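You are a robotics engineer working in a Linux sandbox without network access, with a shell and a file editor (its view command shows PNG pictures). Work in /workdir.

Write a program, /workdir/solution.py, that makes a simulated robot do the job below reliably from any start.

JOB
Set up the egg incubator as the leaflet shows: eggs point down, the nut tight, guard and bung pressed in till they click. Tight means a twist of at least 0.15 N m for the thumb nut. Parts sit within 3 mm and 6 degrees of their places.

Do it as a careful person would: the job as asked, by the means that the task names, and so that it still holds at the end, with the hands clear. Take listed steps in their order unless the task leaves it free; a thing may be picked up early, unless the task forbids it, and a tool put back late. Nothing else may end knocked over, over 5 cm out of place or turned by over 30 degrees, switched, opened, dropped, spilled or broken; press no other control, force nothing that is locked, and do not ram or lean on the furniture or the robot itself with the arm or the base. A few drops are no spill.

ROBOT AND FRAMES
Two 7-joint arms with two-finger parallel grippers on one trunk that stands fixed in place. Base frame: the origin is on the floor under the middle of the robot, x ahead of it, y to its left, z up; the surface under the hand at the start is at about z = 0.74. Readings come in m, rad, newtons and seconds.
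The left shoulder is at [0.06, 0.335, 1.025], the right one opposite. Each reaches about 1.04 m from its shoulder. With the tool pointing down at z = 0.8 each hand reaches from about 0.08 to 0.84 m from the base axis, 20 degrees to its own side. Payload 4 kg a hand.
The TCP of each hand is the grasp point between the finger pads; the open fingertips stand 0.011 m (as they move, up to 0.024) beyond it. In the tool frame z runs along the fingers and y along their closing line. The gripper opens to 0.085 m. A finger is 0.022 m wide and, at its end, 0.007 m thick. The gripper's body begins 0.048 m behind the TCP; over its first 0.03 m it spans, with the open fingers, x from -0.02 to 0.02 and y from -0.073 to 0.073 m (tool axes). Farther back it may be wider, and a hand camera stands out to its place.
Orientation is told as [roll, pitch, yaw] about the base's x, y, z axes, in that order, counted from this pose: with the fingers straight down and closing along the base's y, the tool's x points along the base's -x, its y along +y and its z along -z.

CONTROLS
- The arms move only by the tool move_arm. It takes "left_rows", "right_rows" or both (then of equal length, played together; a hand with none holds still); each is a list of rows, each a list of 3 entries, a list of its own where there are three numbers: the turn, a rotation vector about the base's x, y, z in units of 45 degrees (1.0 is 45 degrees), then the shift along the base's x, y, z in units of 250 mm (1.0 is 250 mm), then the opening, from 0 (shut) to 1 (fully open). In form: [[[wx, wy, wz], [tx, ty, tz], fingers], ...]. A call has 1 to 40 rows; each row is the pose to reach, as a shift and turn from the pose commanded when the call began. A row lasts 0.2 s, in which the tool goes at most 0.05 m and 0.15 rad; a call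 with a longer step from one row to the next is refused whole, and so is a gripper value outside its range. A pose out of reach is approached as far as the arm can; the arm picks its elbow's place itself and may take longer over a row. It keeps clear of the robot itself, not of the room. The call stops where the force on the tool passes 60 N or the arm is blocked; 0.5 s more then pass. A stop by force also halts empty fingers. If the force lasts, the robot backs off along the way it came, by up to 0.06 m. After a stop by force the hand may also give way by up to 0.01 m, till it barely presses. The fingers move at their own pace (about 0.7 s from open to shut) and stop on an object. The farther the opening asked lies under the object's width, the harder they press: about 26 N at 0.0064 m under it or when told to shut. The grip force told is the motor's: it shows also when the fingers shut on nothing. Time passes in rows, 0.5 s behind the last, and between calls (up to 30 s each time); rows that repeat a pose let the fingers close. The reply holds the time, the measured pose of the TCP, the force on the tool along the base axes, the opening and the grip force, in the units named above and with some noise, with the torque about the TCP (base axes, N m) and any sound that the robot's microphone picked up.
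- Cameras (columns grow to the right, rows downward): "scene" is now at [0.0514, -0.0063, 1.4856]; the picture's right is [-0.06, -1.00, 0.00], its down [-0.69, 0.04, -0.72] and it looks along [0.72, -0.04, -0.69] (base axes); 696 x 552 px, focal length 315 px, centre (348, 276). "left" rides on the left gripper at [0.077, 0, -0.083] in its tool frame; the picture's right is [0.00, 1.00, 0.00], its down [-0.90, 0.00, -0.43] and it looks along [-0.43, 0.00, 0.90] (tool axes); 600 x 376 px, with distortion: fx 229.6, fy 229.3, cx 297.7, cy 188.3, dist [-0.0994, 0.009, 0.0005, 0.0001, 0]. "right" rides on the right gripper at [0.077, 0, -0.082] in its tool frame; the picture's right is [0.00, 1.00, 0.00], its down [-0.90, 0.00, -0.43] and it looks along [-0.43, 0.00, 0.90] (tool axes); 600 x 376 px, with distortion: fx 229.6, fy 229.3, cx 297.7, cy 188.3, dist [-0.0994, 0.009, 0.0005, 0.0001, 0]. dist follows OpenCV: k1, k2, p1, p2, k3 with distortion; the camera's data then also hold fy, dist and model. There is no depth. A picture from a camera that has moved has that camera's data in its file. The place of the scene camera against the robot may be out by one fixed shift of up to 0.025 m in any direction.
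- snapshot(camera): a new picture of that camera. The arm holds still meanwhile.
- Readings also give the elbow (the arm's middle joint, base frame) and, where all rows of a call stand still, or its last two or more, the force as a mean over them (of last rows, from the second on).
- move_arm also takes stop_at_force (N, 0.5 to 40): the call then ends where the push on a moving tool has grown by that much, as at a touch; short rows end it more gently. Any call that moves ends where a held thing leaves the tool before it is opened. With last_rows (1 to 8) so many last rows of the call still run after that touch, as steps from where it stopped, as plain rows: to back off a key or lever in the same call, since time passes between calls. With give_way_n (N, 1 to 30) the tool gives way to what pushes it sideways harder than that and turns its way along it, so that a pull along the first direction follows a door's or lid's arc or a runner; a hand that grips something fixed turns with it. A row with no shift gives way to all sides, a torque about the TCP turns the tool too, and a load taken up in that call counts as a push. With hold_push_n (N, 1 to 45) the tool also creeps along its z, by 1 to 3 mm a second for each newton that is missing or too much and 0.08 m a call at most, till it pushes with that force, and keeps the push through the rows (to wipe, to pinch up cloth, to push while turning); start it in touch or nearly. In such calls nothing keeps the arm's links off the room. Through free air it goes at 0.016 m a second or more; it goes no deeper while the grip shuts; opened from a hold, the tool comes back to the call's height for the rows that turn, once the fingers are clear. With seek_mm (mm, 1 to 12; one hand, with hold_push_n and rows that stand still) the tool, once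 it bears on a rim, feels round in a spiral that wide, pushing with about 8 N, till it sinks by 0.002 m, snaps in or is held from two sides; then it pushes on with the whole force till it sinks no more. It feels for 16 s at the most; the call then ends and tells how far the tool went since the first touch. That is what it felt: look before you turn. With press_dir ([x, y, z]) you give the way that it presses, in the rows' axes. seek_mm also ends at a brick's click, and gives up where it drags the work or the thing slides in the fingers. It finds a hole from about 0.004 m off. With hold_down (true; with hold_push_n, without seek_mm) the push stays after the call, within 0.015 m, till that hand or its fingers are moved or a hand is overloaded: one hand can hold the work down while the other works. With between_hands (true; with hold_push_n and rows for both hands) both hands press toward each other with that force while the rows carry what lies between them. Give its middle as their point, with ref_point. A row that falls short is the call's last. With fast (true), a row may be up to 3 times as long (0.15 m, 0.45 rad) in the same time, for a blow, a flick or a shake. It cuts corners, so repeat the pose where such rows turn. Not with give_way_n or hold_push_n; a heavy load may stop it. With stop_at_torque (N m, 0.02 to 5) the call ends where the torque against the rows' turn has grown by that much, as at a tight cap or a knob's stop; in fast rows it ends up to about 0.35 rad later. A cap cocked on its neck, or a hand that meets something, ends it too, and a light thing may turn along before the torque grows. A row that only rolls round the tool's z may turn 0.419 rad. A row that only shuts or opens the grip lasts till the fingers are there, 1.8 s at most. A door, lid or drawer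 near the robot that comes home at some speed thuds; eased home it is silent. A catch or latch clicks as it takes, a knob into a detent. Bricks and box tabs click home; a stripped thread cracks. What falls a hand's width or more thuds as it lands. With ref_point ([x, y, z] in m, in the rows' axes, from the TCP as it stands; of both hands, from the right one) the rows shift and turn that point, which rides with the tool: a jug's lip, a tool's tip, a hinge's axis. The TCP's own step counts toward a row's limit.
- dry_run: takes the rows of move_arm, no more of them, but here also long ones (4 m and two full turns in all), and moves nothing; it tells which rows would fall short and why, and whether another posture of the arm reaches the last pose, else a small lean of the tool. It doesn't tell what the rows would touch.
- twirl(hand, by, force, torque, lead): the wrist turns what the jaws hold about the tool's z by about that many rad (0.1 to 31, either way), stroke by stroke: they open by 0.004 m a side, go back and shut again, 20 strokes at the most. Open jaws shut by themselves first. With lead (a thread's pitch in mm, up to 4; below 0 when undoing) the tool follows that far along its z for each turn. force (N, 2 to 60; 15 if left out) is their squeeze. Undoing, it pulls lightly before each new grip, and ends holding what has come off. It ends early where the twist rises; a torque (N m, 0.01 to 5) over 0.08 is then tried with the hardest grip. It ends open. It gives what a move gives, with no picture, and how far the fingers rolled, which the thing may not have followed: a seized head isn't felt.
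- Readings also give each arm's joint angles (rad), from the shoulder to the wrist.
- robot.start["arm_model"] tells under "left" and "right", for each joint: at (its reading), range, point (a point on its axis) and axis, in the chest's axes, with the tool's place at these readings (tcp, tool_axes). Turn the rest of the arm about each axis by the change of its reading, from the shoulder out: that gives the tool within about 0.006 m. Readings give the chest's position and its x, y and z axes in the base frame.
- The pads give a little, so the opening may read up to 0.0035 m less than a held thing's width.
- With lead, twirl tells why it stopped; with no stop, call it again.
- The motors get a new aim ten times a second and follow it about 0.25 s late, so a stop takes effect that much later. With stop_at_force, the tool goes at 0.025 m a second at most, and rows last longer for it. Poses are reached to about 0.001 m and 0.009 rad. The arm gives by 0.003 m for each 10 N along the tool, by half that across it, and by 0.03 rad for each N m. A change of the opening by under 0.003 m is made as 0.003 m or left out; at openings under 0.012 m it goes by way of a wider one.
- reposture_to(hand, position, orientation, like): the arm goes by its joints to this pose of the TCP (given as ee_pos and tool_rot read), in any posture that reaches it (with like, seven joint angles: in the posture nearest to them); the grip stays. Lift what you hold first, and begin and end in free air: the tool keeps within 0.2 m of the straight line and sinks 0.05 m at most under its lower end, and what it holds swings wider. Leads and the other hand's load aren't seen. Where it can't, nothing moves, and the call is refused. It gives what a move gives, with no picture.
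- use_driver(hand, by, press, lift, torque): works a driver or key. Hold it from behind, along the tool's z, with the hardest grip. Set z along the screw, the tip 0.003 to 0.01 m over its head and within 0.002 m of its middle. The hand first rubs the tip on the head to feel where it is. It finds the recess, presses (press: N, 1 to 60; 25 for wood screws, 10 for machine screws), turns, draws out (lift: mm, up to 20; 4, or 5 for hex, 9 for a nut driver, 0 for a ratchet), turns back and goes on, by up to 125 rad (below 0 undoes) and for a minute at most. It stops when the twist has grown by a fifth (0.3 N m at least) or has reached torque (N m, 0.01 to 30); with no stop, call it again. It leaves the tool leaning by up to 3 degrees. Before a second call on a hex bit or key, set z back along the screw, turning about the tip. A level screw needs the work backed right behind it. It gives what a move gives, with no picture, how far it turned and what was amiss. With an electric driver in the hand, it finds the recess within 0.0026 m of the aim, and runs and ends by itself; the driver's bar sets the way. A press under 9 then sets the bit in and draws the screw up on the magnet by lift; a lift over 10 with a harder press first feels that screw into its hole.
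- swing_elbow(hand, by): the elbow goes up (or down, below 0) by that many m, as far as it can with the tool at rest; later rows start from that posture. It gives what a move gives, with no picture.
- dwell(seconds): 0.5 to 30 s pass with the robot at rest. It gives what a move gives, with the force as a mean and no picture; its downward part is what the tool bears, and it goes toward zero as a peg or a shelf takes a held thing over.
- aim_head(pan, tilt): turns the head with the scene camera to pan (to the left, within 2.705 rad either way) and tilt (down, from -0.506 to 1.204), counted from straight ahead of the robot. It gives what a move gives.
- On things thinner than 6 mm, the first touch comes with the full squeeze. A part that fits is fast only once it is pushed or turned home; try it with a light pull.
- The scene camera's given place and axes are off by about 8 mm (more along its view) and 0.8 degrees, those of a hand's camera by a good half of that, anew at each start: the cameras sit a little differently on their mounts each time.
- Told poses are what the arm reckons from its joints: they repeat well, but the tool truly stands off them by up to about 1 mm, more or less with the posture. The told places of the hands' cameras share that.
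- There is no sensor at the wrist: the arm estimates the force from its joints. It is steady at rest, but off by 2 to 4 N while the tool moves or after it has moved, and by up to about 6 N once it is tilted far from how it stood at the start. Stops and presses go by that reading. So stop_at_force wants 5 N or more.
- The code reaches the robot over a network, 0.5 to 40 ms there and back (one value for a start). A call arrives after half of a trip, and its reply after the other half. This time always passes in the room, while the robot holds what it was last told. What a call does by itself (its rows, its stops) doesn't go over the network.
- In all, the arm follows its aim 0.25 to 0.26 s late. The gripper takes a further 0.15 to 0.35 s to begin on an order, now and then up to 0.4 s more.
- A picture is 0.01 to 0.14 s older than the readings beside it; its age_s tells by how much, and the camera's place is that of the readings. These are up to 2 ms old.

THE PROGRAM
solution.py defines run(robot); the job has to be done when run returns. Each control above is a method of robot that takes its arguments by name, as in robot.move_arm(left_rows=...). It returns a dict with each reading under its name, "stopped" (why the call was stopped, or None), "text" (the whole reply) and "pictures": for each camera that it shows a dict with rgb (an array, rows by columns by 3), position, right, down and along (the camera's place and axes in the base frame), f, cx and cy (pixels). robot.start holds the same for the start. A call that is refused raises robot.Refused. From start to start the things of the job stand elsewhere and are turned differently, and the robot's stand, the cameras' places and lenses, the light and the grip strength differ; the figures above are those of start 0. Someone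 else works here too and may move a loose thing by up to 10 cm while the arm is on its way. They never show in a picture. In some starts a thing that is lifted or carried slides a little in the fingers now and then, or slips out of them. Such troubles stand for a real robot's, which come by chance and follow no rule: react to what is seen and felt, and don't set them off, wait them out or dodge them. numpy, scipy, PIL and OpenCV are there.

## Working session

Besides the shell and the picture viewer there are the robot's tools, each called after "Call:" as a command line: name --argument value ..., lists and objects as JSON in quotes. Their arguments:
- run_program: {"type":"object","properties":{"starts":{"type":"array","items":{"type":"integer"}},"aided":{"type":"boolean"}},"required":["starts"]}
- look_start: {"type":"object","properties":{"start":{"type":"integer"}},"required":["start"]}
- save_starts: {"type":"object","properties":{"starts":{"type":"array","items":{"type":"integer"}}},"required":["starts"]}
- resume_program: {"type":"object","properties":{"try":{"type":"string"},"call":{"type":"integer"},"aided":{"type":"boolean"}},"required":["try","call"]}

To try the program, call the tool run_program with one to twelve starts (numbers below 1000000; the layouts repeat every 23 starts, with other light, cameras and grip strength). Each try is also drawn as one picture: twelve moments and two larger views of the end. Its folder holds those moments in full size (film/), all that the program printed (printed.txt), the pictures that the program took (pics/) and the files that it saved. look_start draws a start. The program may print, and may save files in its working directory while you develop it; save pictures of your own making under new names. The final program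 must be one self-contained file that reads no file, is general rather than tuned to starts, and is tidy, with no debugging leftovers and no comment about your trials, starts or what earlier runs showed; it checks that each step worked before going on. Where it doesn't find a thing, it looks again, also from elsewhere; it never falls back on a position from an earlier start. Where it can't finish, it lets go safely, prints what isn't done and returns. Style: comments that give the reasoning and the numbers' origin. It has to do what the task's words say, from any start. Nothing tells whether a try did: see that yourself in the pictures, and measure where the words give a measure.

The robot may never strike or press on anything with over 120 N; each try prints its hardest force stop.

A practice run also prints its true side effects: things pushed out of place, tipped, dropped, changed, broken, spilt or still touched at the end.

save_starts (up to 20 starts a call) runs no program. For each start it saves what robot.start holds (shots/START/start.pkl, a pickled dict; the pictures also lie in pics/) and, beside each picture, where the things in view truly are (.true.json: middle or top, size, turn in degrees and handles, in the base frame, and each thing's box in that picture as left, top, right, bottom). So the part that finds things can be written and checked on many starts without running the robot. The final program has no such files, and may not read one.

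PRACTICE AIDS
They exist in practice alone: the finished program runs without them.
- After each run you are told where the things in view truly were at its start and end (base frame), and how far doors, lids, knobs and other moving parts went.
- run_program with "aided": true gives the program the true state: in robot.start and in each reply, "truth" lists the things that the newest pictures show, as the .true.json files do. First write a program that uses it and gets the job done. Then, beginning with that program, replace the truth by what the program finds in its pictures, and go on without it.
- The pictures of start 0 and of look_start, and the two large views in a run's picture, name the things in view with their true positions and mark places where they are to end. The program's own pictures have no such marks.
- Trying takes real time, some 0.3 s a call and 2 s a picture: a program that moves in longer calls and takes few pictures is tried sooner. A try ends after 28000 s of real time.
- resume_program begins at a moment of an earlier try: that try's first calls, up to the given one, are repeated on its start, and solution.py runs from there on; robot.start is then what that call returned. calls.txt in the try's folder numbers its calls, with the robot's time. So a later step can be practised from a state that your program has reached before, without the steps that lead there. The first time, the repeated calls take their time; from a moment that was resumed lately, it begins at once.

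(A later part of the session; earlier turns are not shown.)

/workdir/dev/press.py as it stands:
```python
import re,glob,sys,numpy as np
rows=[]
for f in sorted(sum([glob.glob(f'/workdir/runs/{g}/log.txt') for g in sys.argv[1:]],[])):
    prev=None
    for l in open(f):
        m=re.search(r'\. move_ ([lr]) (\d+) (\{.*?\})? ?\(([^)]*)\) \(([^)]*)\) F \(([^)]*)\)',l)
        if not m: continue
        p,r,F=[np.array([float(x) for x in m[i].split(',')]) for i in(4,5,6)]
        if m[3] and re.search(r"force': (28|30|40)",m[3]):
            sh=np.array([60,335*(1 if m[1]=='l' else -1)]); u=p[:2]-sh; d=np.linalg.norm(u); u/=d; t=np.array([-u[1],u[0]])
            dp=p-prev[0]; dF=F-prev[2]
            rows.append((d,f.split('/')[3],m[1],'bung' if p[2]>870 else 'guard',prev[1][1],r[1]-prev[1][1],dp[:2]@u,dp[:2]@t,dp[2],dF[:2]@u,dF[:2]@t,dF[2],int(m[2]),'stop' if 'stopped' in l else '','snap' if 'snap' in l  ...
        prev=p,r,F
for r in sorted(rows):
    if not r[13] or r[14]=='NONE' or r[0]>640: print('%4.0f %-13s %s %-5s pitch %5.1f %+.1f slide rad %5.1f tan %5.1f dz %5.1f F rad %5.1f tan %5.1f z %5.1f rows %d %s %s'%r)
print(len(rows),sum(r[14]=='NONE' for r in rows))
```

```bash
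cd /workdir && sed -n 1,620p src/p4_job.py | cut -c1-125 | head -330
```

```text
# ---------------------------------------------------------------------------------------------------------------
# The job
# ---------------------------------------------------------------------------------------------------------------

PARTS = {'plate': 1, 'cover': 1, 'stand': 1, 'pot': 1, 'guard': 1, 'nut': 1, 'bung': 1, 'egg': 6, 'block': 1,
         'thermometer': 1}

# For each part (mm): what holds it; where on that its foot ends; and three heights above that place: where it
# can first meet its holder, below which it is surely caught, and where it rests till it is pressed or turned home.
SEATS = {'pot': ('base', [(-100, 0, 22)], (8, 5.5, 0)),
         'guard': ('pot', [(0, 0, 30)], (6, 4.2, 2)),
         'plate': ('base', [(30, 0, 42)], (22, 6, 0)),
         'nut': ('base', [(61, 0, 48)], (16, 12, 7)),
         'egg': ('plate', [(x, y, -11.5) for x, y in EGG_HOLES], (10, 3, 0)),
         'cover': ('base', [(0, 0, 42)], (9, 5, 0)),
         'bung': ('cover', [(-100, 0, 62)], (9, 11, 7)),
         'thermometer': ('cover', [(95, 0, 35)], (33, 20, 0))}

# From 0.23 m up a picture spans some 0.5 by 0.3 m, so these spots cover the table within reach twice over.
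SURVEY = {'right': [(0.39, -0.45), (0.62, -0.55), (0.70, -0.33), (0.63, -0.12), (0.39, -0.13)],
          'left': [(0.41, 0.36), (0.68, 0.33), (0.63, 0.10), (0.39, 0.10)]}

TOPS = {'plate': 6, 'base': 22, 'stand': 30, 'block': 30, 'cover': 68}      # mm: faces that a dropped part may stay on

TIGHT = 0.22        # N m: the 0.15 asked for, and half as much again for the error of the wrist's estimate
THREAD_PITCH = 1    # mm, of an M6 stud
PUSH = 30           # N: the most that push fits take


class Seat(Thing):
    """A part's place in the incubator, which goes along with its holder."""

    def __init__(self, kind, holder, place, reluctance=0):
        super().__init__(kind, holder.R, holder.at(*place))
        self.holder, self.place, self.reluctance = holder, place, reluctance
        self.entry, self.caught, self.proud = np.array(SEATS[kind][2]) * MM

    def renewed(self):
        return Seat(self.kind, self.holder, self.place)

    def released(self):
        """Where the fingers let go. Leaning ones would touch the cover before the thermometer's head does,
        so its stem slides the last 8 mm by itself."""
        return Thing(self.kind, self.R, self.p + (8 * MM if self.kind == 'thermometer' else self.proud) * UP)

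    def holds(self, part, proud=0):
        """Whether the part is here, with a margin on the 3 mm and 6 degrees asked for."""
        off = part.middle - self.middle
        off[2] -= np.clip(off[2], 0, proud)
        angle = part.tilt if is_round(part.kind) else np.linalg.norm(rotation_between(self.R, part.R))
        slack = 2 if proud else 1       # a part that has yet to be pressed or turned home may sit askew
        return max(np.hypot(*off[:2]), abs(off[2])) < 2.2 * MM * slack and angle < 4 * DEG * slack


class Job:
    def __init__(self, robot):
        self.arms = [Arm(robot, side) for side in ('right', 'left')]
        self.things = []        # all that is known to be on the table or in the incubator, but not what is held
        self.built = []         # the base and the parts that are in place
        self.area = REACH       # where things are looked for
        self.task, self.busy, self.spot = None, self.arms[0], None      # the kind worked on, by which arm, and where
        self.failed = []        # tool poses with which a part could not be taken or brought in
        self.doubted = None     # a holder that seemed to have moved, and has not been found to
        self.twists = itertools.cycle((20, 145, -60, 90))       # each new search looks from another side

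    # ---- Finding things

    def go(self, arm, R, p):
        for other in self.arms:
            if other is not arm:
                other.park(self.things)
        arm.check_load()
        arm.travel(R, p, self.things)

    def view_from(self, arm, xy, height, twist):
        """A picture from above xy, or from as near as the arm gets; twist 0 has the camera on the far side."""
        away = np.asarray(xy)[:2] - arm.shoulder[:2]
        R = tool_axes([0, 0, np.arctan2(away[1], away[0]) + np.pi - arm.outward * twist * DEG])
        if not arm.load:
            arm.asked = FULL_OPENING
        points = arm.points()
        for back, up in sorted(itertools.product(np.arange(0, 0.7, 0.01), np.arange(0, 0.13, 0.02)), key=sum):
            distance = max(np.linalg.norm(away) - back, 0.35)
            p = np.r_[arm.shoulder[:2] + distance * unit(away), TABLE + height + up]
            if arm.posture(R, p)[0] < 0.712 and crowding(R[None], p[None], points, self.things) < 0.2:
                break
        self.go(arm, R, p)
        return arm.look()

    def views_of(self, point, height):
        """Two pictures of a point from different sides; of a thing that is hard to see, from new sides each time."""
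        arm, twist = self.nearer_arm(point), next(self.twists)
        return [self.view_from(arm, point, height, side) for side in (twist, twist - 120 * np.sign(twist))]

    def nearer_arm(self, point):
        return min(self.arms, key=lambda arm: np.linalg.norm(point - arm.shoulder) + 0.1 * arm.parked - bool(arm.load))

    def sweep(self, arm, twist):
        return [self.view_from(arm, xy, 0.23, twist) for xy in SURVEY[arm.side]]

    def calibrate(self, arm):
        """Sweeps the table and learns how the camera really sits, from close pictures of the base from three sides."""
        # A right fit scores 0.75 to 0.9, and the base turned end for end about 0.5. A poorer one does in the end.
        for twist, least in ((145, 0.65), (90, 0.6), (30, 0.55)):
            views = self.sweep(arm, twist)
            learn_table_colour(views)
            self.things = self.things or find_leaflet(views)
            for rough in search('base', views, [], self.area)[:1]:
                close = [self.view_from(arm, rough.p, 0.13, side) for side in (140, 50, -40)]
                for base in search('base', close, [], self.area)[:1] + [rough]:
                    if fit(base, close + best_views(views, base.middle, 2), reaches=(14, 10, 6, 4, 2.5, 1.5),
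                           calibrate=True) > least:
                        arm.camera.calibrated = True
                        return base, views + close
                    arm.camera.mount = np.zeros(6)
        raise Trouble('the base is nowhere to be seen')

    def missing(self):
        known = [thing.kind for thing in self.things + [arm.load for arm in self.arms if arm.load]]
        return {kind: count - known.count(kind) for kind, count in PARTS.items() if known.count(kind) < count}

    def parts_missing(self):
        return any(kind in SEATS for kind in self.missing())

    def unbuilt(self, kind):
        return [thing for thing in self.things if thing.kind == kind and thing not in self.built]

    def search_missing(self, views, area=True, kinds=PARTS, lift=0):
        """Takes note of what the views show for sure, and looks closer at what they only hint at."""
        hints, area = [], self.area & area
        for kind, count in self.missing().items():
            if kind not in kinds:
                continue
            found = self.search_seats(kind, views) + search(kind, views, self.things, area, count, lift)
            if kind == self.task and not is_round(kind) and not any(t.score > 0.65 for t in found):
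                found = sorted(found + search_leaning(kind, views, self.things, area), key=lambda t: -t.score)
            # How a thing lies, if it doesn't stand upright, shows only from close by.
            self.things += [t for t in found if sure(t, FROM_AFAR * (kind in SEATS)) and t.tilt < 0.5][:count]
            hints += [t for t in found if kind in SEATS and t not in self.things and enough(t, -0.12)]
        for hint in hints:
            if hint.kind in self.missing():
                self.look_closer(hint, views, lift)

    def search_seats(self, kind, views):
        """A part that has been lost from sight may be in its seat after all."""
        parts = [Thing(kind, seat.R, seat.p + seat.proud * UP) for seat in self.free_seats(kind)
                 if kind == self.task and all(part.distance(seat.middle) > 0 for part in self.unbuilt(kind))]
        for part in parts:
            fit_either_end(part, best_views(views, part.middle), self.things, (4, 2.5, 1.5), loose(2, 2, 2))
        return [part for part in parts if enough(part, FROM_NEAR)]

    def look_closer(self, hint, views, lift):
        views = self.views_of(hint.middle, hint.middle[2] - TABLE + 0.1) + best_views(views, hint.middle, 1)
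        area = self.area & around(hint.middle, hint.shape.radius + 0.02)
        found = self.search_seats(hint.kind, views) + search(hint.kind, views, self.things, area, 1, lift)
        # A thing that has fallen may lean on another. So free a pose also fits by chance, and has to do better.
        leaning = [fit_leaning(thing, views, self.things) for thing in found[:1] + [hint]]
        best = max(found[:1] + leaning, key=lambda thing: thing.score - 0.11 * (thing in leaning))
        if sure(best, FROM_NEAR + 0.11 * (best in leaning)):
            self.things.append(best)

    def survey(self):
        views = []
        for arm in self.arms:
            base, seen = self.calibrate(arm)
            views += seen
        self.built, self.things, self.area = [base], [base] + find_leaflet(views), REACH & find_table(views)
        self.search_missing(views)
        self.search_table(views)

    def search_table(self, views):
        twist = next(self.twists)
        for arm in sorted(self.arms, key=lambda arm: arm.parked):
            if self.parts_missing():
                views = views + self.sweep(arm, twist)
                self.search_missing(views)

    def search_tops(self, point, views):
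        """If the part in work isn't on the table, it may have fallen onto something near the point.

        The highest faces come first, since they hide the others; and the views at hand before new ones.
        """
        lifts = {thing: thing.p[2] + TOPS[thing.kind] * MM - TABLE for thing in self.things
                 if thing.kind in TOPS and thing.distance(np.r_[point[:2], thing.middle[2]]) < 0.1}
        for anew, thing in itertools.product((False, True), sorted(lifts, key=lifts.get, reverse=True)):
            if self.task in self.missing() and is_round(self.task):
                seen = self.views_of(thing.middle, lifts[thing] + 0.14) if anew else views
                self.search_missing(seen, around(thing.middle, thing.shape.radius), [self.task], lifts[thing])

    def refitted(self, thing, views, freedom=None):
        """The thing as these views show it, or None if it isn't within a few millimetres of where it was."""
        others, poses = [t for t in self.things if t is not thing], [thing.copy() for _ in range(3)]
        rate(poses[0], views, others)
        if poses[0].seen < 0.1:
            return poses[0]        # nothing speaks against it
        # A wide search finds it farther off, a narrow one isn't led astray by other edges.
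        fit(poses[1], views, others, (6, 4, 2.5, 1.5), freedom)
        fit(poses[2], views, others, (2.5, 1.5, 1.5), freedom)
        best = max(poses[1:], key=lambda pose: pose.evidence)
        return best if enough(best) and np.linalg.norm(best.middle - thing.middle) < 6 * MM else None

    def still_there(self, thing, views, freedom=None):
        """Tells whether the views show the thing where it was, and if so takes its exact place from them."""
        pose = self.refitted(thing, views, freedom)
        if pose:
            thing.R, thing.p, thing.score = pose.R, pose.p, pose.score
        return pose is not None

    def look_around(self, point):
        """After a surprise: checks what lies round a point, forgets what has gone, and looks for what is missing."""
        arm, views = self.nearer_arm(point), []
        for twist in (110, 0, -110):
            views.append(self.view_from(arm, point, 0.2, twist))
            if len(views) < 2:
                continue
            if not is_round(self.task):     # a fallen plate or cover hides things that haven't moved
                self.search_missing(views, around(point, 0.33), [self.task])
            for thing in [t for t in self.things if t.shape.outlines and t not in self.built]:
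                rate(thing, views, self.things)
                if thing.seen > 0.25 and np.linalg.norm(thing.middle - point) < 0.25 \
                        and not self.still_there(thing, best_views(views, thing.middle)):
                    self.things.remove(thing)
            self.follow_incubator(views)
            self.search_missing(views, around(point, 0.33))
            if not self.parts_missing():
                return
        self.search_tops(point, views)
        self.search_table(views)

    def follow_incubator(self, views):
        """If the incubator has been moved, all that is built into it has gone along."""
        outer = next((part for part in self.built if part.kind == 'cover'), self.built[0])
        if self.still_there(outer, views):
            return
        self.doubted = None
        local = {part: part.seen_from(outer.R, outer.p) for part in self.built}
        for found in search(outer.kind, views, [], around(outer.p, 0.13), lift=outer.p[2] - TABLE):
            # What tells its ends apart may be hidden by now, but it has been slid, not turned end for end.
            found.shift(np.zeros(3), UP * np.pi * (abs(wrap(found.yaw - outer.yaw)) > np.pi / 2))
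            moved = {part: local[part].moved(found.R, found.p) for part in self.built}
            fit(found, views, [moved[part] for part in self.built if part is not outer], (6, 4, 2.5, 1.5))
            if enough(found, FROM_AFAR):
                for part in self.built:
                    part.R, part.p = found.R @ local[part].R, found.p + found.R @ local[part].p
                return

    # ---- Taking, carrying and setting down

    def take(self, plan):
        arm, part = plan.arm, plan.thing
        arm.asked = plan.width + plan.room
        R, p = plan.tool()
        self.failed.append((R, p))      # till it has worked
        self.go(arm, R, p + HOVER * UP)
        views = [arm.look()]
        if not self.still_there(part, views):
            self.things.remove(part)
            raise Moved(f'the {part.kind} is not where it was')
        R, p = plan.tool()
        arm.descend(R, p, [0.8 * HOVER, 0.65 * HOVER])
        if not arm.move(R, p, 5 * MM, stop_at_force=10):
            raise Trouble(f'the fingers met something on their way to the {part.kind}')
        # The second picture shows the part still between the fingers, and with the first it gives its height too.
        views.append(arm.look())
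        if not self.refitted(part, views[1:], on_table(part) + loose(0, 1.5, 2)):
            self.things.remove(part)
            raise Moved(f'the {part.kind} is not between the fingers')
        self.still_there(part, views, on_table(part) + loose(0, 1, 0))
        arm.width, arm.grasp, arm.origin, arm.dropped = plan.width, plan.centre, part, False
        limit = np.array([[1 * MM], [1.2 * DEG]])       # more comes from a shadow on the table, and won't last
        arm.illusion = np.clip(self.apparent_slip(arm, part, views[1]), -limit, limit)
        R, p = plan.tool()
        if np.linalg.norm(p - arm.p) > 1.2 * MM:
            arm.move(R, p)
        # Asking 3.5 mm less than an egg's width is the lightest grip there is; 6.5 mm less gives the full force.
        arm.set_opening(plan.width - (3.5 if part.kind == 'egg' else 6.5) * MM)
        arm.load = part.seen_from(arm.R, arm.p)
        arm.load.p[1] -= (arm.load.p + arm.load.R @ arm.grasp)[1]       # the fingers have centred it
        self.things.remove(part)
        if arm.lost_load() or arm.opening > plan.width + 3.5 * MM:
            raise Trouble(f'the fingers did not close on the {part.kind}')
        self.failed.pop()
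        arm.rise()

    def apparent_slip(self, arm, thing, view):
        """The shift and turn (tool axes) by which a thing between the fingers fits one picture best."""
        # Its weight draws it down between the pads and swings it about them. An egg can also roll sideways,
        # and the plate can roll on its post.
        across, down = arm.R[:, 1], unit(np.cross(arm.R[:, 1], np.cross(arm.R[:, 1], UP)))
        shifts = np.c_[down * 4 * MM, np.cross(across, down) * 0.5 * MM, across * 0.2 * MM]
        turns = np.c_[np.cross(across, down) * (1.5 if thing.kind == 'egg' else 0.3), across * 1.5,
                      thing.R[:, 2] * (2.3 if thing.kind == 'plate' else 0.3)] * DEG
        lever = thing.middle - (thing.p + thing.R @ arm.grasp)
        freedom = np.block([[shifts, np.cross(turns.T, lever).T], [np.zeros((3, 3)), turns]])
        others, held, poses = [t for t in self.things if t is not thing], view.held, []
        view.held = None
        for slid in (0, 5 * MM, 10 * MM):
            poses.append(thing.copy())
            poses[-1].shift(slid * down)
            if fit(poses[-1], [view], others, (6, 4, 2.5, 1.5), freedom) > 0.75:
                break
        view.held = held
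        best = max(poses, key=lambda t: t.score - 0.05 * poses.index(t))
        return np.array([best.middle - thing.middle, rotation_between(thing.R, best.R)]) @ arm.R

    def look_at_load(self, arm):
        """Takes a picture, and measures in it whether the load has slid or turned between the fingers.

        One picture tells depth and tilt badly, but it errs alike each time: its error at the grasp is taken off.
        """
        arm.check_load()
        view = arm.look()
        slipped = arm.load.copy()
        slipped.shift(*self.apparent_slip(arm, view.held, view) - arm.illusion)
        # Light and background alone move an edge by up to half a pixel.
        if outline_shift(view, view.held, slipped.moved(arm.R, arm.p)) > 0.8:
            arm.load = slipped
            view.held = arm.held
        return view

    def spun_for(self, arm, goal):
        """The turn about its own axis with which the load goes most easily into the goal's pose, and that cost."""
        spins = turn(np.outer(SPINS if is_round(goal.kind) else [0], UP))
        R = goal.R @ spins @ arm.load.R.T
        cost = arm.effort(R, goal.p - R @ arm.load.p, open_hand(arm.width, ROOM[1]), self.things)
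        return spins[np.argmin(cost)], cost.min()

    def tool_for(self, arm, goal, spin, above=0):
```

```bash
cd /workdir && sed -n 330,620p src/p4_job.py
```

```text
    def tool_for(self, arm, goal, spin, above=0):
        R = goal.R @ spin @ arm.load.R.T
        return R, goal.p + above * UP - R @ arm.load.p

    def let_go(self, arm):
        """Opens the fingers just enough to free the load, and returns it as a thing on the table."""
        part, arm.load = arm.held, None
        arm.set_opening(arm.width + ROOM[1])
        self.things.append(part)
        return part

    def rest(self, arm, place):
        """Puts the load down on the table, for a fresh grip."""
        spin, _ = self.spun_for(arm, place)
        self.go(arm, *self.tool_for(arm, place, spin, HOVER))
        self.look_at_load(arm)
        if not arm.move(*self.tool_for(arm, place, spin, 6 * MM), 4 * MM, stop_at_force=7) \
                and arm.held.p[2] > place.p[2] + 10 * MM:
            raise Trouble(f'something is in the way of putting the {place.kind} down')
        arm.move(*self.tool_for(arm, place, spin, -1 * MM), 1 * MM, stop_at_force=5)
        part = self.let_go(arm)
        part.R, part.p = place.R, place.p
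        arm.rise()

    def set_aside(self, arm):
        """Puts the load down wherever it can rest."""
        places = resting_places(arm.held, self.things, arm.p)
        if all(thing.distance(np.r_[arm.origin.middle[:2], TABLE]) > 20 * MM for thing in self.things):
            places.append(arm.origin)
        if not places:
            raise Trouble(f'there is no room to put the {arm.load.kind} down')
        self.rest(arm, min(places, key=lambda place: self.spun_for(arm, place)[1] - 5 * (place is arm.origin)))

    def measure_holder(self, seat, views):
        """Each posture of the arm has its own error of about 1 mm, so the holder is measured from this one."""
        holder = seat.holder
        seen = self.still_there(holder, views, loose(0.7, 0.3, 0, 0 if is_round(holder.kind) else 0.25))
        # If a look round has just shown it unmoved, the fault is the view's: the clear cover shows badly edge-on.
        if not seen and holder is not self.doubted:
            self.doubted = holder
            raise Moved(f'the {holder.kind} is not where it was')
        return seat.renewed()

    def insert(self, arm, seat):
        """Lowers the load into its seat, lets go, and measures how it sits."""
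        spin, cost = self.spun_for(arm, seat.released())
        if not np.isfinite(cost):
            raise Trouble(f'the {seat.kind} cannot be brought in with this grip')
        self.spot = seat.middle
        self.go(arm, *self.tool_for(arm, seat, spin, HOVER))
        views = [self.look_at_load(arm)]
        seat = self.measure_holder(seat, views)
        # If the part lands on a rim, it is lifted and tried a little aside, in widening rings; nothing is dragged.
        stride = (2.2 if seat.kind == 'thermometer' else 0.9) * MM
        asides = np.vstack([np.zeros((2, 3)), circle(0, 0, 0, stride, 6), circle(0, 0, 0, 2 * stride, 10)])
        for k, aside in enumerate(asides):
            if not arm.move(*self.tool_for(arm, seat, spin, seat.entry + 14 * MM), 5 * MM, stop_at_force=12) and k == 0:
                raise Trouble(f'something is in the way of the {seat.kind}')
            if k < 2:
                view = self.look_at_load(arm)
                if seat.kind != 'cover':        # whose own edges now lie too close to the base's
                    views.append(view)
                    seat = self.measure_holder(seat, views)
            R, p = self.tool_for(arm, seat, spin)
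            arm.descend(R, p + aside, seat.entry + np.array([10, 6.5, 3]) * MM)
            if self.lower(arm, R, p + aside, seat):
                break
        else:
            raise Trouble(f'the {seat.kind} does not go in')
        part = self.let_go(arm)
        part.R, part.p = seat.R, seat.p + seat.proud * UP
        if seat.kind == 'thermometer':      # for which the tool may lean too far to see the cover well
            arm.rise()
            return self.inspect(part, seat, self.views_of(seat.middle, 0.17))
        views = [arm.look()]
        arm.rise()
        self.inspect(part, seat, views + [arm.look()])

    def lower(self, arm, R, p, seat):
        """Goes down till the load is in or bears on something; tells whether it is in."""
        arm.check_load()
        # A stop takes 0.25 s and the arm's stiffness is 3.3 N/mm at most, so rows of 1 and 2 mm add 4 and 8 N to it.
        gentle = seat.kind in ('egg', 'thermometer')
        end = p + seat.released().p - seat.p - (1 if gentle else 3) * MM * UP
        arm.move(R, end, (1 if gentle else 2) * MM, stop_at_force=5 if gentle else 7)
        return arm.p[2] - p[2] < seat.caught

    def inspect(self, part, seat, views):
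        """Measures a part that has been set in; the holder is measured in the same pictures, so errors cancel."""
        if part.kind not in ('guard', 'cover'):     # which hide their holders
            self.measure_holder(seat, views)
        spin = 0 if is_round(part.kind) else 2
        fit_either_end(part, views, self.things, (6, 4, 2.5, 1.5), loose(3, 2, 5 if part.kind == 'egg' else 1, spin))
        if part.kind == 'egg' and (part.tilt > 2.5 * DEG or part.score < 0.75):
            # From one side only, a tilt toward the camera is underrated.
            views = views + self.views_of(seat.middle, 0.16)
            self.measure_holder(seat, views)
            fit_either_end(part, views, self.things, (8, 6, 4, 2.5, 1.5), loose(3, 2, 12))
        if not enough(part):
            self.things.remove(part)
            raise Trouble(f'the {part.kind} is not to be seen in its place')

    def free_seats(self, kind):
        holder, places, _ = SEATS.get(kind, (None, [], None))
        # The middle holes of the plate come first, while there is room for the fingers beside them.
        seats = [Seat(kind, thing, place, 3 * (place[0] != 0 and kind == 'egg'))
                 for thing in self.built if thing.kind == holder for place in places]
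        return [seat for seat in seats if not any(t.kind == kind and t.distance(seat.middle) < 0 for t in self.built)]

    def seated(self, kind):
        """A part of this kind that has been set in well but isn't counted as built yet, with its seat."""
        return next(((part, seat) for part in self.unbuilt(kind) for seat in self.free_seats(kind)
                     if seat.holds(part, seat.proud)), None)

    def bring(self, kind):
        """Makes one move toward a seat."""
        seats = self.free_seats(kind)
        for arm in self.arms:
            if arm.load:
                return self.insert(arm, min(seats, key=lambda seat: self.spun_for(arm, seat.released())[1]))
        if not self.unbuilt(kind):
            self.spot = self.built[0].middle
            raise Trouble(f'the {kind} was not found')
        # A part that sits badly in a seat is put right before another is brought.
        inside = [part for part in self.unbuilt(kind) if any(part.distance(seat.middle) < 0 for seat in seats)]
        parts = inside or self.unbuilt(kind)
        plan = plan_move(self.arms, parts, seats, self.things, self.failed)
        if not plan:
            self.spot = parts[0].middle
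            if inside or not is_round(kind):
                raise Trouble(f'neither hand can take the {kind} where it is')
            return self.draw_out(parts[0])
        self.busy, self.spot = plan.arm, plan.thing.middle
        self.take(plan)
        if not isinstance(plan.goal, Seat):
            self.rest(plan.arm, plan.goal)
        elif inside and kind in ('guard', 'bung'):
            # A push fit may have cocked. Pictures tell that badly, but the table sets it level again.
            self.set_aside(plan.arm)
        else:
            self.insert(plan.arm, plan.goal)

    def install(self, kind, fasten=None):
        """Works on one part of this kind till it is seen in its seat and, if it has to be fastened, is fast."""
        self.task, self.doubted, trouble = kind, None, None
        for arm in self.arms:
            arm.clicked = False
        for _ in range(12):
            try:
                if trouble:
                    self.recover(trouble)
                    trouble = None
                if not self.seated(kind):
                    self.bring(kind)
                part, seat = self.seated(kind) or (None, None)
                if part and (not fasten or fasten(part, seat)):
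                    part.R = seat.R if is_round(kind) else turn(UP * part.yaw)
                    return self.built.append(part)
            except Trouble as new:
                print(f'Setback: {new}.')
                trouble = new
        raise trouble or Trouble(f'the {kind} is not right')

    def recover(self, trouble):
        """Frees the hand, and takes stock of what lies round the place where things went wrong."""
        arm = self.busy
        if arm.load:
            self.spot = arm.held.middle
            if arm.lost_load() or arm.opening > arm.width + 3.5 * MM:
                arm.load = None
                arm.set_opening(max(arm.opening, arm.width) + ROOM[1])
        arm.rise(np.clip(TABLE + 0.16 - arm.p[2], 0, HOVER))
        # If only its seat has moved the load is kept, unless it is the cover, which spoils the view.
        if arm.load and (arm.load.kind == 'cover' or not isinstance(trouble, Moved)):
            self.set_aside(arm)
            if not isinstance(trouble, Moved):      # the same grip would end the same way
                self.failed.append((arm.R, arm.p - HOVER * UP))
        if self.spot is not None:
            self.look_around(self.spot)

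    # ---- Pressing and turning

    def stand_over(self, part, point, opening, pitches):
        """The best arm and tool pose that has the middle of the fingertips at a point of the part."""
        R = tool_axes([[0, pitch * DEG, spin] for pitch in pitches for spin in SPINS])
        # Leaning fingers touch with the lower edge of their 22 mm wide ends.
        p = point - R[..., 2] * finger_reach(opening) + R[..., 0] * 11 * MM * np.sign(R[:, 2:, 0].round(2))
        others = [thing for thing in self.things if thing is not part]
        cost = np.array([arm.effort(R, p, hand_points(opening), others) + 0.3 * arm.parked
                         + 10 * (1 + R[:, 2, 2]) for arm in self.arms])
        k, best = np.unravel_index(np.argmin(cost), cost.shape)
        if not np.isfinite(cost[k, best]):
            raise Trouble(f'neither hand reaches the {part.kind}')
        return self.arms[k], R[best], p[best] - part.p

    def come_over(self, part, point, opening, pitches=(0, 8, -8, 16, -16, 24, -24)):
        """Brings a hand to hover over a point of a part; returns it with the pose to go down to."""
        arm, R, offset = self.stand_over(part, point, opening, pitches)
        self.busy, self.spot = arm, part.middle
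        arm.asked = opening + ROOM[0]
        self.go(arm, R, part.p + offset + HOVER * UP)
        if not self.still_there(part, [arm.look()], loose(3, 0, 0)):
            raise Moved(f'the {part.kind} is not where it was')
        return arm, R, part.p + offset

    def draw_out(self, part):
        """Where no finger fits beside a part, the fingertips bear lightly on its top and draw it into the open."""
        points, ways = part.points, circle(0, 0, 0, 1, 24)
        ahead = points + ways[:, None, None] * np.array([5, 15, 30])[:, None, None] * MM
        room = np.min([thing.gap(ahead).min(2) for thing in self.things if thing is not part], 0).sum(1)
        way = ways[np.argmax(room + 8 * MM * ways @ unit(np.array([0.5, 0, TABLE]) - part.p))]
        top = points[points[:, 2] > points[:, 2].max() - 0.5 * MM].mean(0)
        arm, R, p = self.come_over(part, top, 0)
        arm.set_opening(0)
        arm.descend(R, p, [10 * MM, 4 * MM])
        arm.move(R, p - 6 * MM * UP, 1 * MM, stop_at_force=5)
        # A part that rolls goes half as far as the fingers, and so stays under their 22 mm wide ends.
        arm.move(R, arm.p + 30 * MM * way, 2 * MM, hold_push_n=6)
        arm.rise()
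        self.things.remove(part)
        self.look_around(part.middle)

    def press_home(self, part, seat):
        """Presses on a push fit with shut fingers; tells whether it has clicked. If not, it is taken out again."""
        part.p[2] = seat.p[2] + seat.proud
        arm, R, p = self.come_over(part, part.at(0, 0, part.shape.high[2] / MM), 0)
        arm.set_opening(0)
        arm.descend(R, p, [10 * MM, 4 * MM])
        arm.press(R, p, seat.proud, PUSH)
        arm.rise()
        if any(arm.clicked for arm in self.arms):
            part.p = seat.p
            return True
        self.bring(part.kind)
        return False

    def tighten(self, nut, seat):
        """Runs the nut down its stud; tells whether it took the torque and is seen to be down on the plate."""
        (_, _, height), width, depth = GRIPS['nut'][0]
        arm, R, p = self.come_over(nut, nut.at(0, 0, height - depth), width * MM, [0])
        arm.descend(R, p, [30 * MM, 20 * MM])
        if not arm.move(R, p, 4 * MM, stop_at_force=10):
            raise Trouble('the fingers met something on their way to the nut')
        # The nut has some 7 turns to go; a call of 12 rad takes five strokes.
        for _ in range(6):
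            arm.call('twirl', hand=arm.side, by=12, lead=THREAD_PITCH, torque=TIGHT)
            if arm.stopped:
                break
        tight = 'torque asked for' in (arm.stopped or '')
        nut.p = seat.p + (not tight) * seat.proud / 2 * UP
        arm.asked = arm.opening
        arm.rise()
        self.inspect(nut, seat, [arm.look()])
        return tight and seat.renewed().holds(nut)

    def finish(self):
        """Leaves the hands empty and clear of the work."""
        for arm in self.arms:
            try:
                if arm.load and not arm.lost_load():
                    self.set_aside(arm)
                arm.load = None
                arm.park(self.things)
            except Trouble as trouble:
                print(f'Could not tidy up: {trouble}.')

    def steps(self):
        return [('finding the parts', self.survey),
                ('the pot', lambda: self.install('pot')),
                ('the guard', lambda: self.install('guard', self.press_home)),
                ('the egg plate', lambda: self.install('plate')),
                ('the thumb nut', lambda: self.install('nut', self.tighten)),
                *[(f'egg {n}', lambda: self.install('egg')) for n in range(1, 7)],
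                ('the cover', lambda: self.install('cover')),
                ('the bung', lambda: self.install('bung', self.press_home)),
                ('the thermometer', lambda: self.install('thermometer'))]


def run(robot):
    job = Job(robot)
    steps = job.steps()
    for k, (_, step) in enumerate(steps):
        try:
            step()
        except Trouble as trouble:
            print(f'Stopped: {trouble}. Not done: {", ".join(name for name, _ in steps[k:])}.')
            break
    else:
        print('The incubator is set up.')
    job.finish()
```

```bash
cd /workdir && python3 dev/press.py '049*' '035*' '034*' '033*' '032*' '028*' '027*' '024*'
```

```text
 644 032_start127  l bung  pitch   0.2 +0.0 slide rad  -3.2 tan  -0.1 dz -11.4 F rad  -0.9 tan   0.7 z   0.9 rows 34 stop snap
 650 028_start119  r guard pitch   0.1 +0.5 slide rad  -1.1 tan  -1.0 dz  -5.0 F rad   0.1 tan  -1.3 z   3.0 rows 30 stop snap
 652 033_start130  r guard pitch   0.1 +1.3 slide rad  -1.1 tan   0.0 dz  -5.9 F rad  -1.3 tan   0.5 z   0.5 rows 31 stop snap
 655 024_start107  r guard pitch   0.0 +0.1 slide rad   1.3 tan  -0.4 dz  -7.0 F rad  -7.8 tan  -3.0 z  25.6 rows 24  snap
 656 033_start130  r bung  pitch   7.8 +1.0 slide rad  -3.0 tan   0.3 dz -11.3 F rad  -2.2 tan   0.8 z   2.2 rows 35 stop snap
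 658 024_start107  r bung  pitch   7.6 +0.8 slide rad   1.5 tan  -1.4 dz -11.8 F rad   1.4 tan  -0.1 z   4.9 rows 28 stop snap
 671 033_start132  r guard pitch   8.0 +0.6 slide rad  -2.5 tan  -0.7 dz  -6.3 F rad  -0.6 tan  -1.0 z   1.5 rows 32 stop snap
 674 033_start132  r bung  pitch   8.0 +1.6 slide rad  -2.0 tan  -0.8 dz -11.6 F rad  -1.7 tan  -0.1 z   3.3 rows 36 stop snap
 675 024_start109  r guard pitch   7.9 +0.3 slide rad   1.7 tan  -0.4 dz  -7.3 F rad  -7.5 tan  -0.7 z  23.0 rows 24  snap
 676 024_start109  r bung  pitch   8.1 +0.2 slide rad   1.2 tan  -0.2 dz -12.1 F rad  -5.8 tan  -1.4 z  24.3 rows 28  snap
 680 024_start109  r bung  pitch   8.0 +1.0 slide rad   4.9 tan  -1.0 dz  -8.6 F rad   0.4 tan  -0.1 z   3.8 rows 29 stop NONE
 683 024_start109  r bung  pitch   7.9 +1.1 slide rad   3.5 tan   0.2 dz  -8.3 F rad  -4.9 tan  -4.0 z  37.7 rows 34  NONE
 684 024_start109  r bung  pitch   8.2 +2.0 slide rad  10.0 tan   1.9 dz -12.0 F rad  10.0 tan   3.2 z  21.3 rows 30  NONE
 691 028_start123  l guard pitch   7.9 +0.7 slide rad  -2.5 tan  -0.8 dz  -6.6 F rad   0.1 tan   1.3 z   5.2 rows 33 stop snap
 747 033_start124  r bung  pitch  24.0 +1.8 slide rad  -5.4 tan  -1.8 dz  -7.5 F rad  -3.0 tan  -0.5 z   2.9 rows 40 stop NONE
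 747 049_start515  r bung  pitch  23.8 +1.7 slide rad  -5.9 tan  -1.2 dz  -8.1 F rad  -4.2 tan  -0.7 z   4.6 rows 40 stop NONE
 748 049_start515  r bung  pitch  23.6 +0.9 slide rad  -6.6 tan  -0.9 dz  -6.1 F rad  -4.6 tan  -1.4 z   3.6 rows 40 stop NONE
 749 049_start515  r bung  pitch  24.5 +1.1 slide rad  -6.4 tan  -0.2 dz  -6.9 F rad  -2.6 tan   0.6 z   2.3 rows 39 stop NONE
 750 033_start124  r bung  pitch  24.2 +0.5 slide rad  -4.7 tan  -0.6 dz  -6.8 F rad  -2.4 tan  -0.3 z   4.1 rows 40 stop NONE
 750 033_start124  r bung  pitch  24.0 +0.7 slide rad  -5.1 tan   1.5 dz -11.3 F rad  -0.4 tan   0.0 z  -1.1 rows 40 stop snap
 753 049_start515  r bung  pitch  23.7 +2.8 slide rad  -1.8 tan   0.2 dz -11.9 F rad  -1.6 tan   0.2 z   2.5 rows 40 stop snap
 757 033_start124  r guard pitch  16.0 +1.7 slide rad  -2.7 tan  -0.9 dz  -6.4 F rad  -1.7 tan  -2.2 z   2.7 rows 37 stop snap
 758 049_start515  r guard pitch  15.7 +2.6 slide rad  -1.1 tan  -0.6 dz  -5.1 F rad  -2.0 tan  -0.7 z   2.4 rows 36 stop snap
90 8
```

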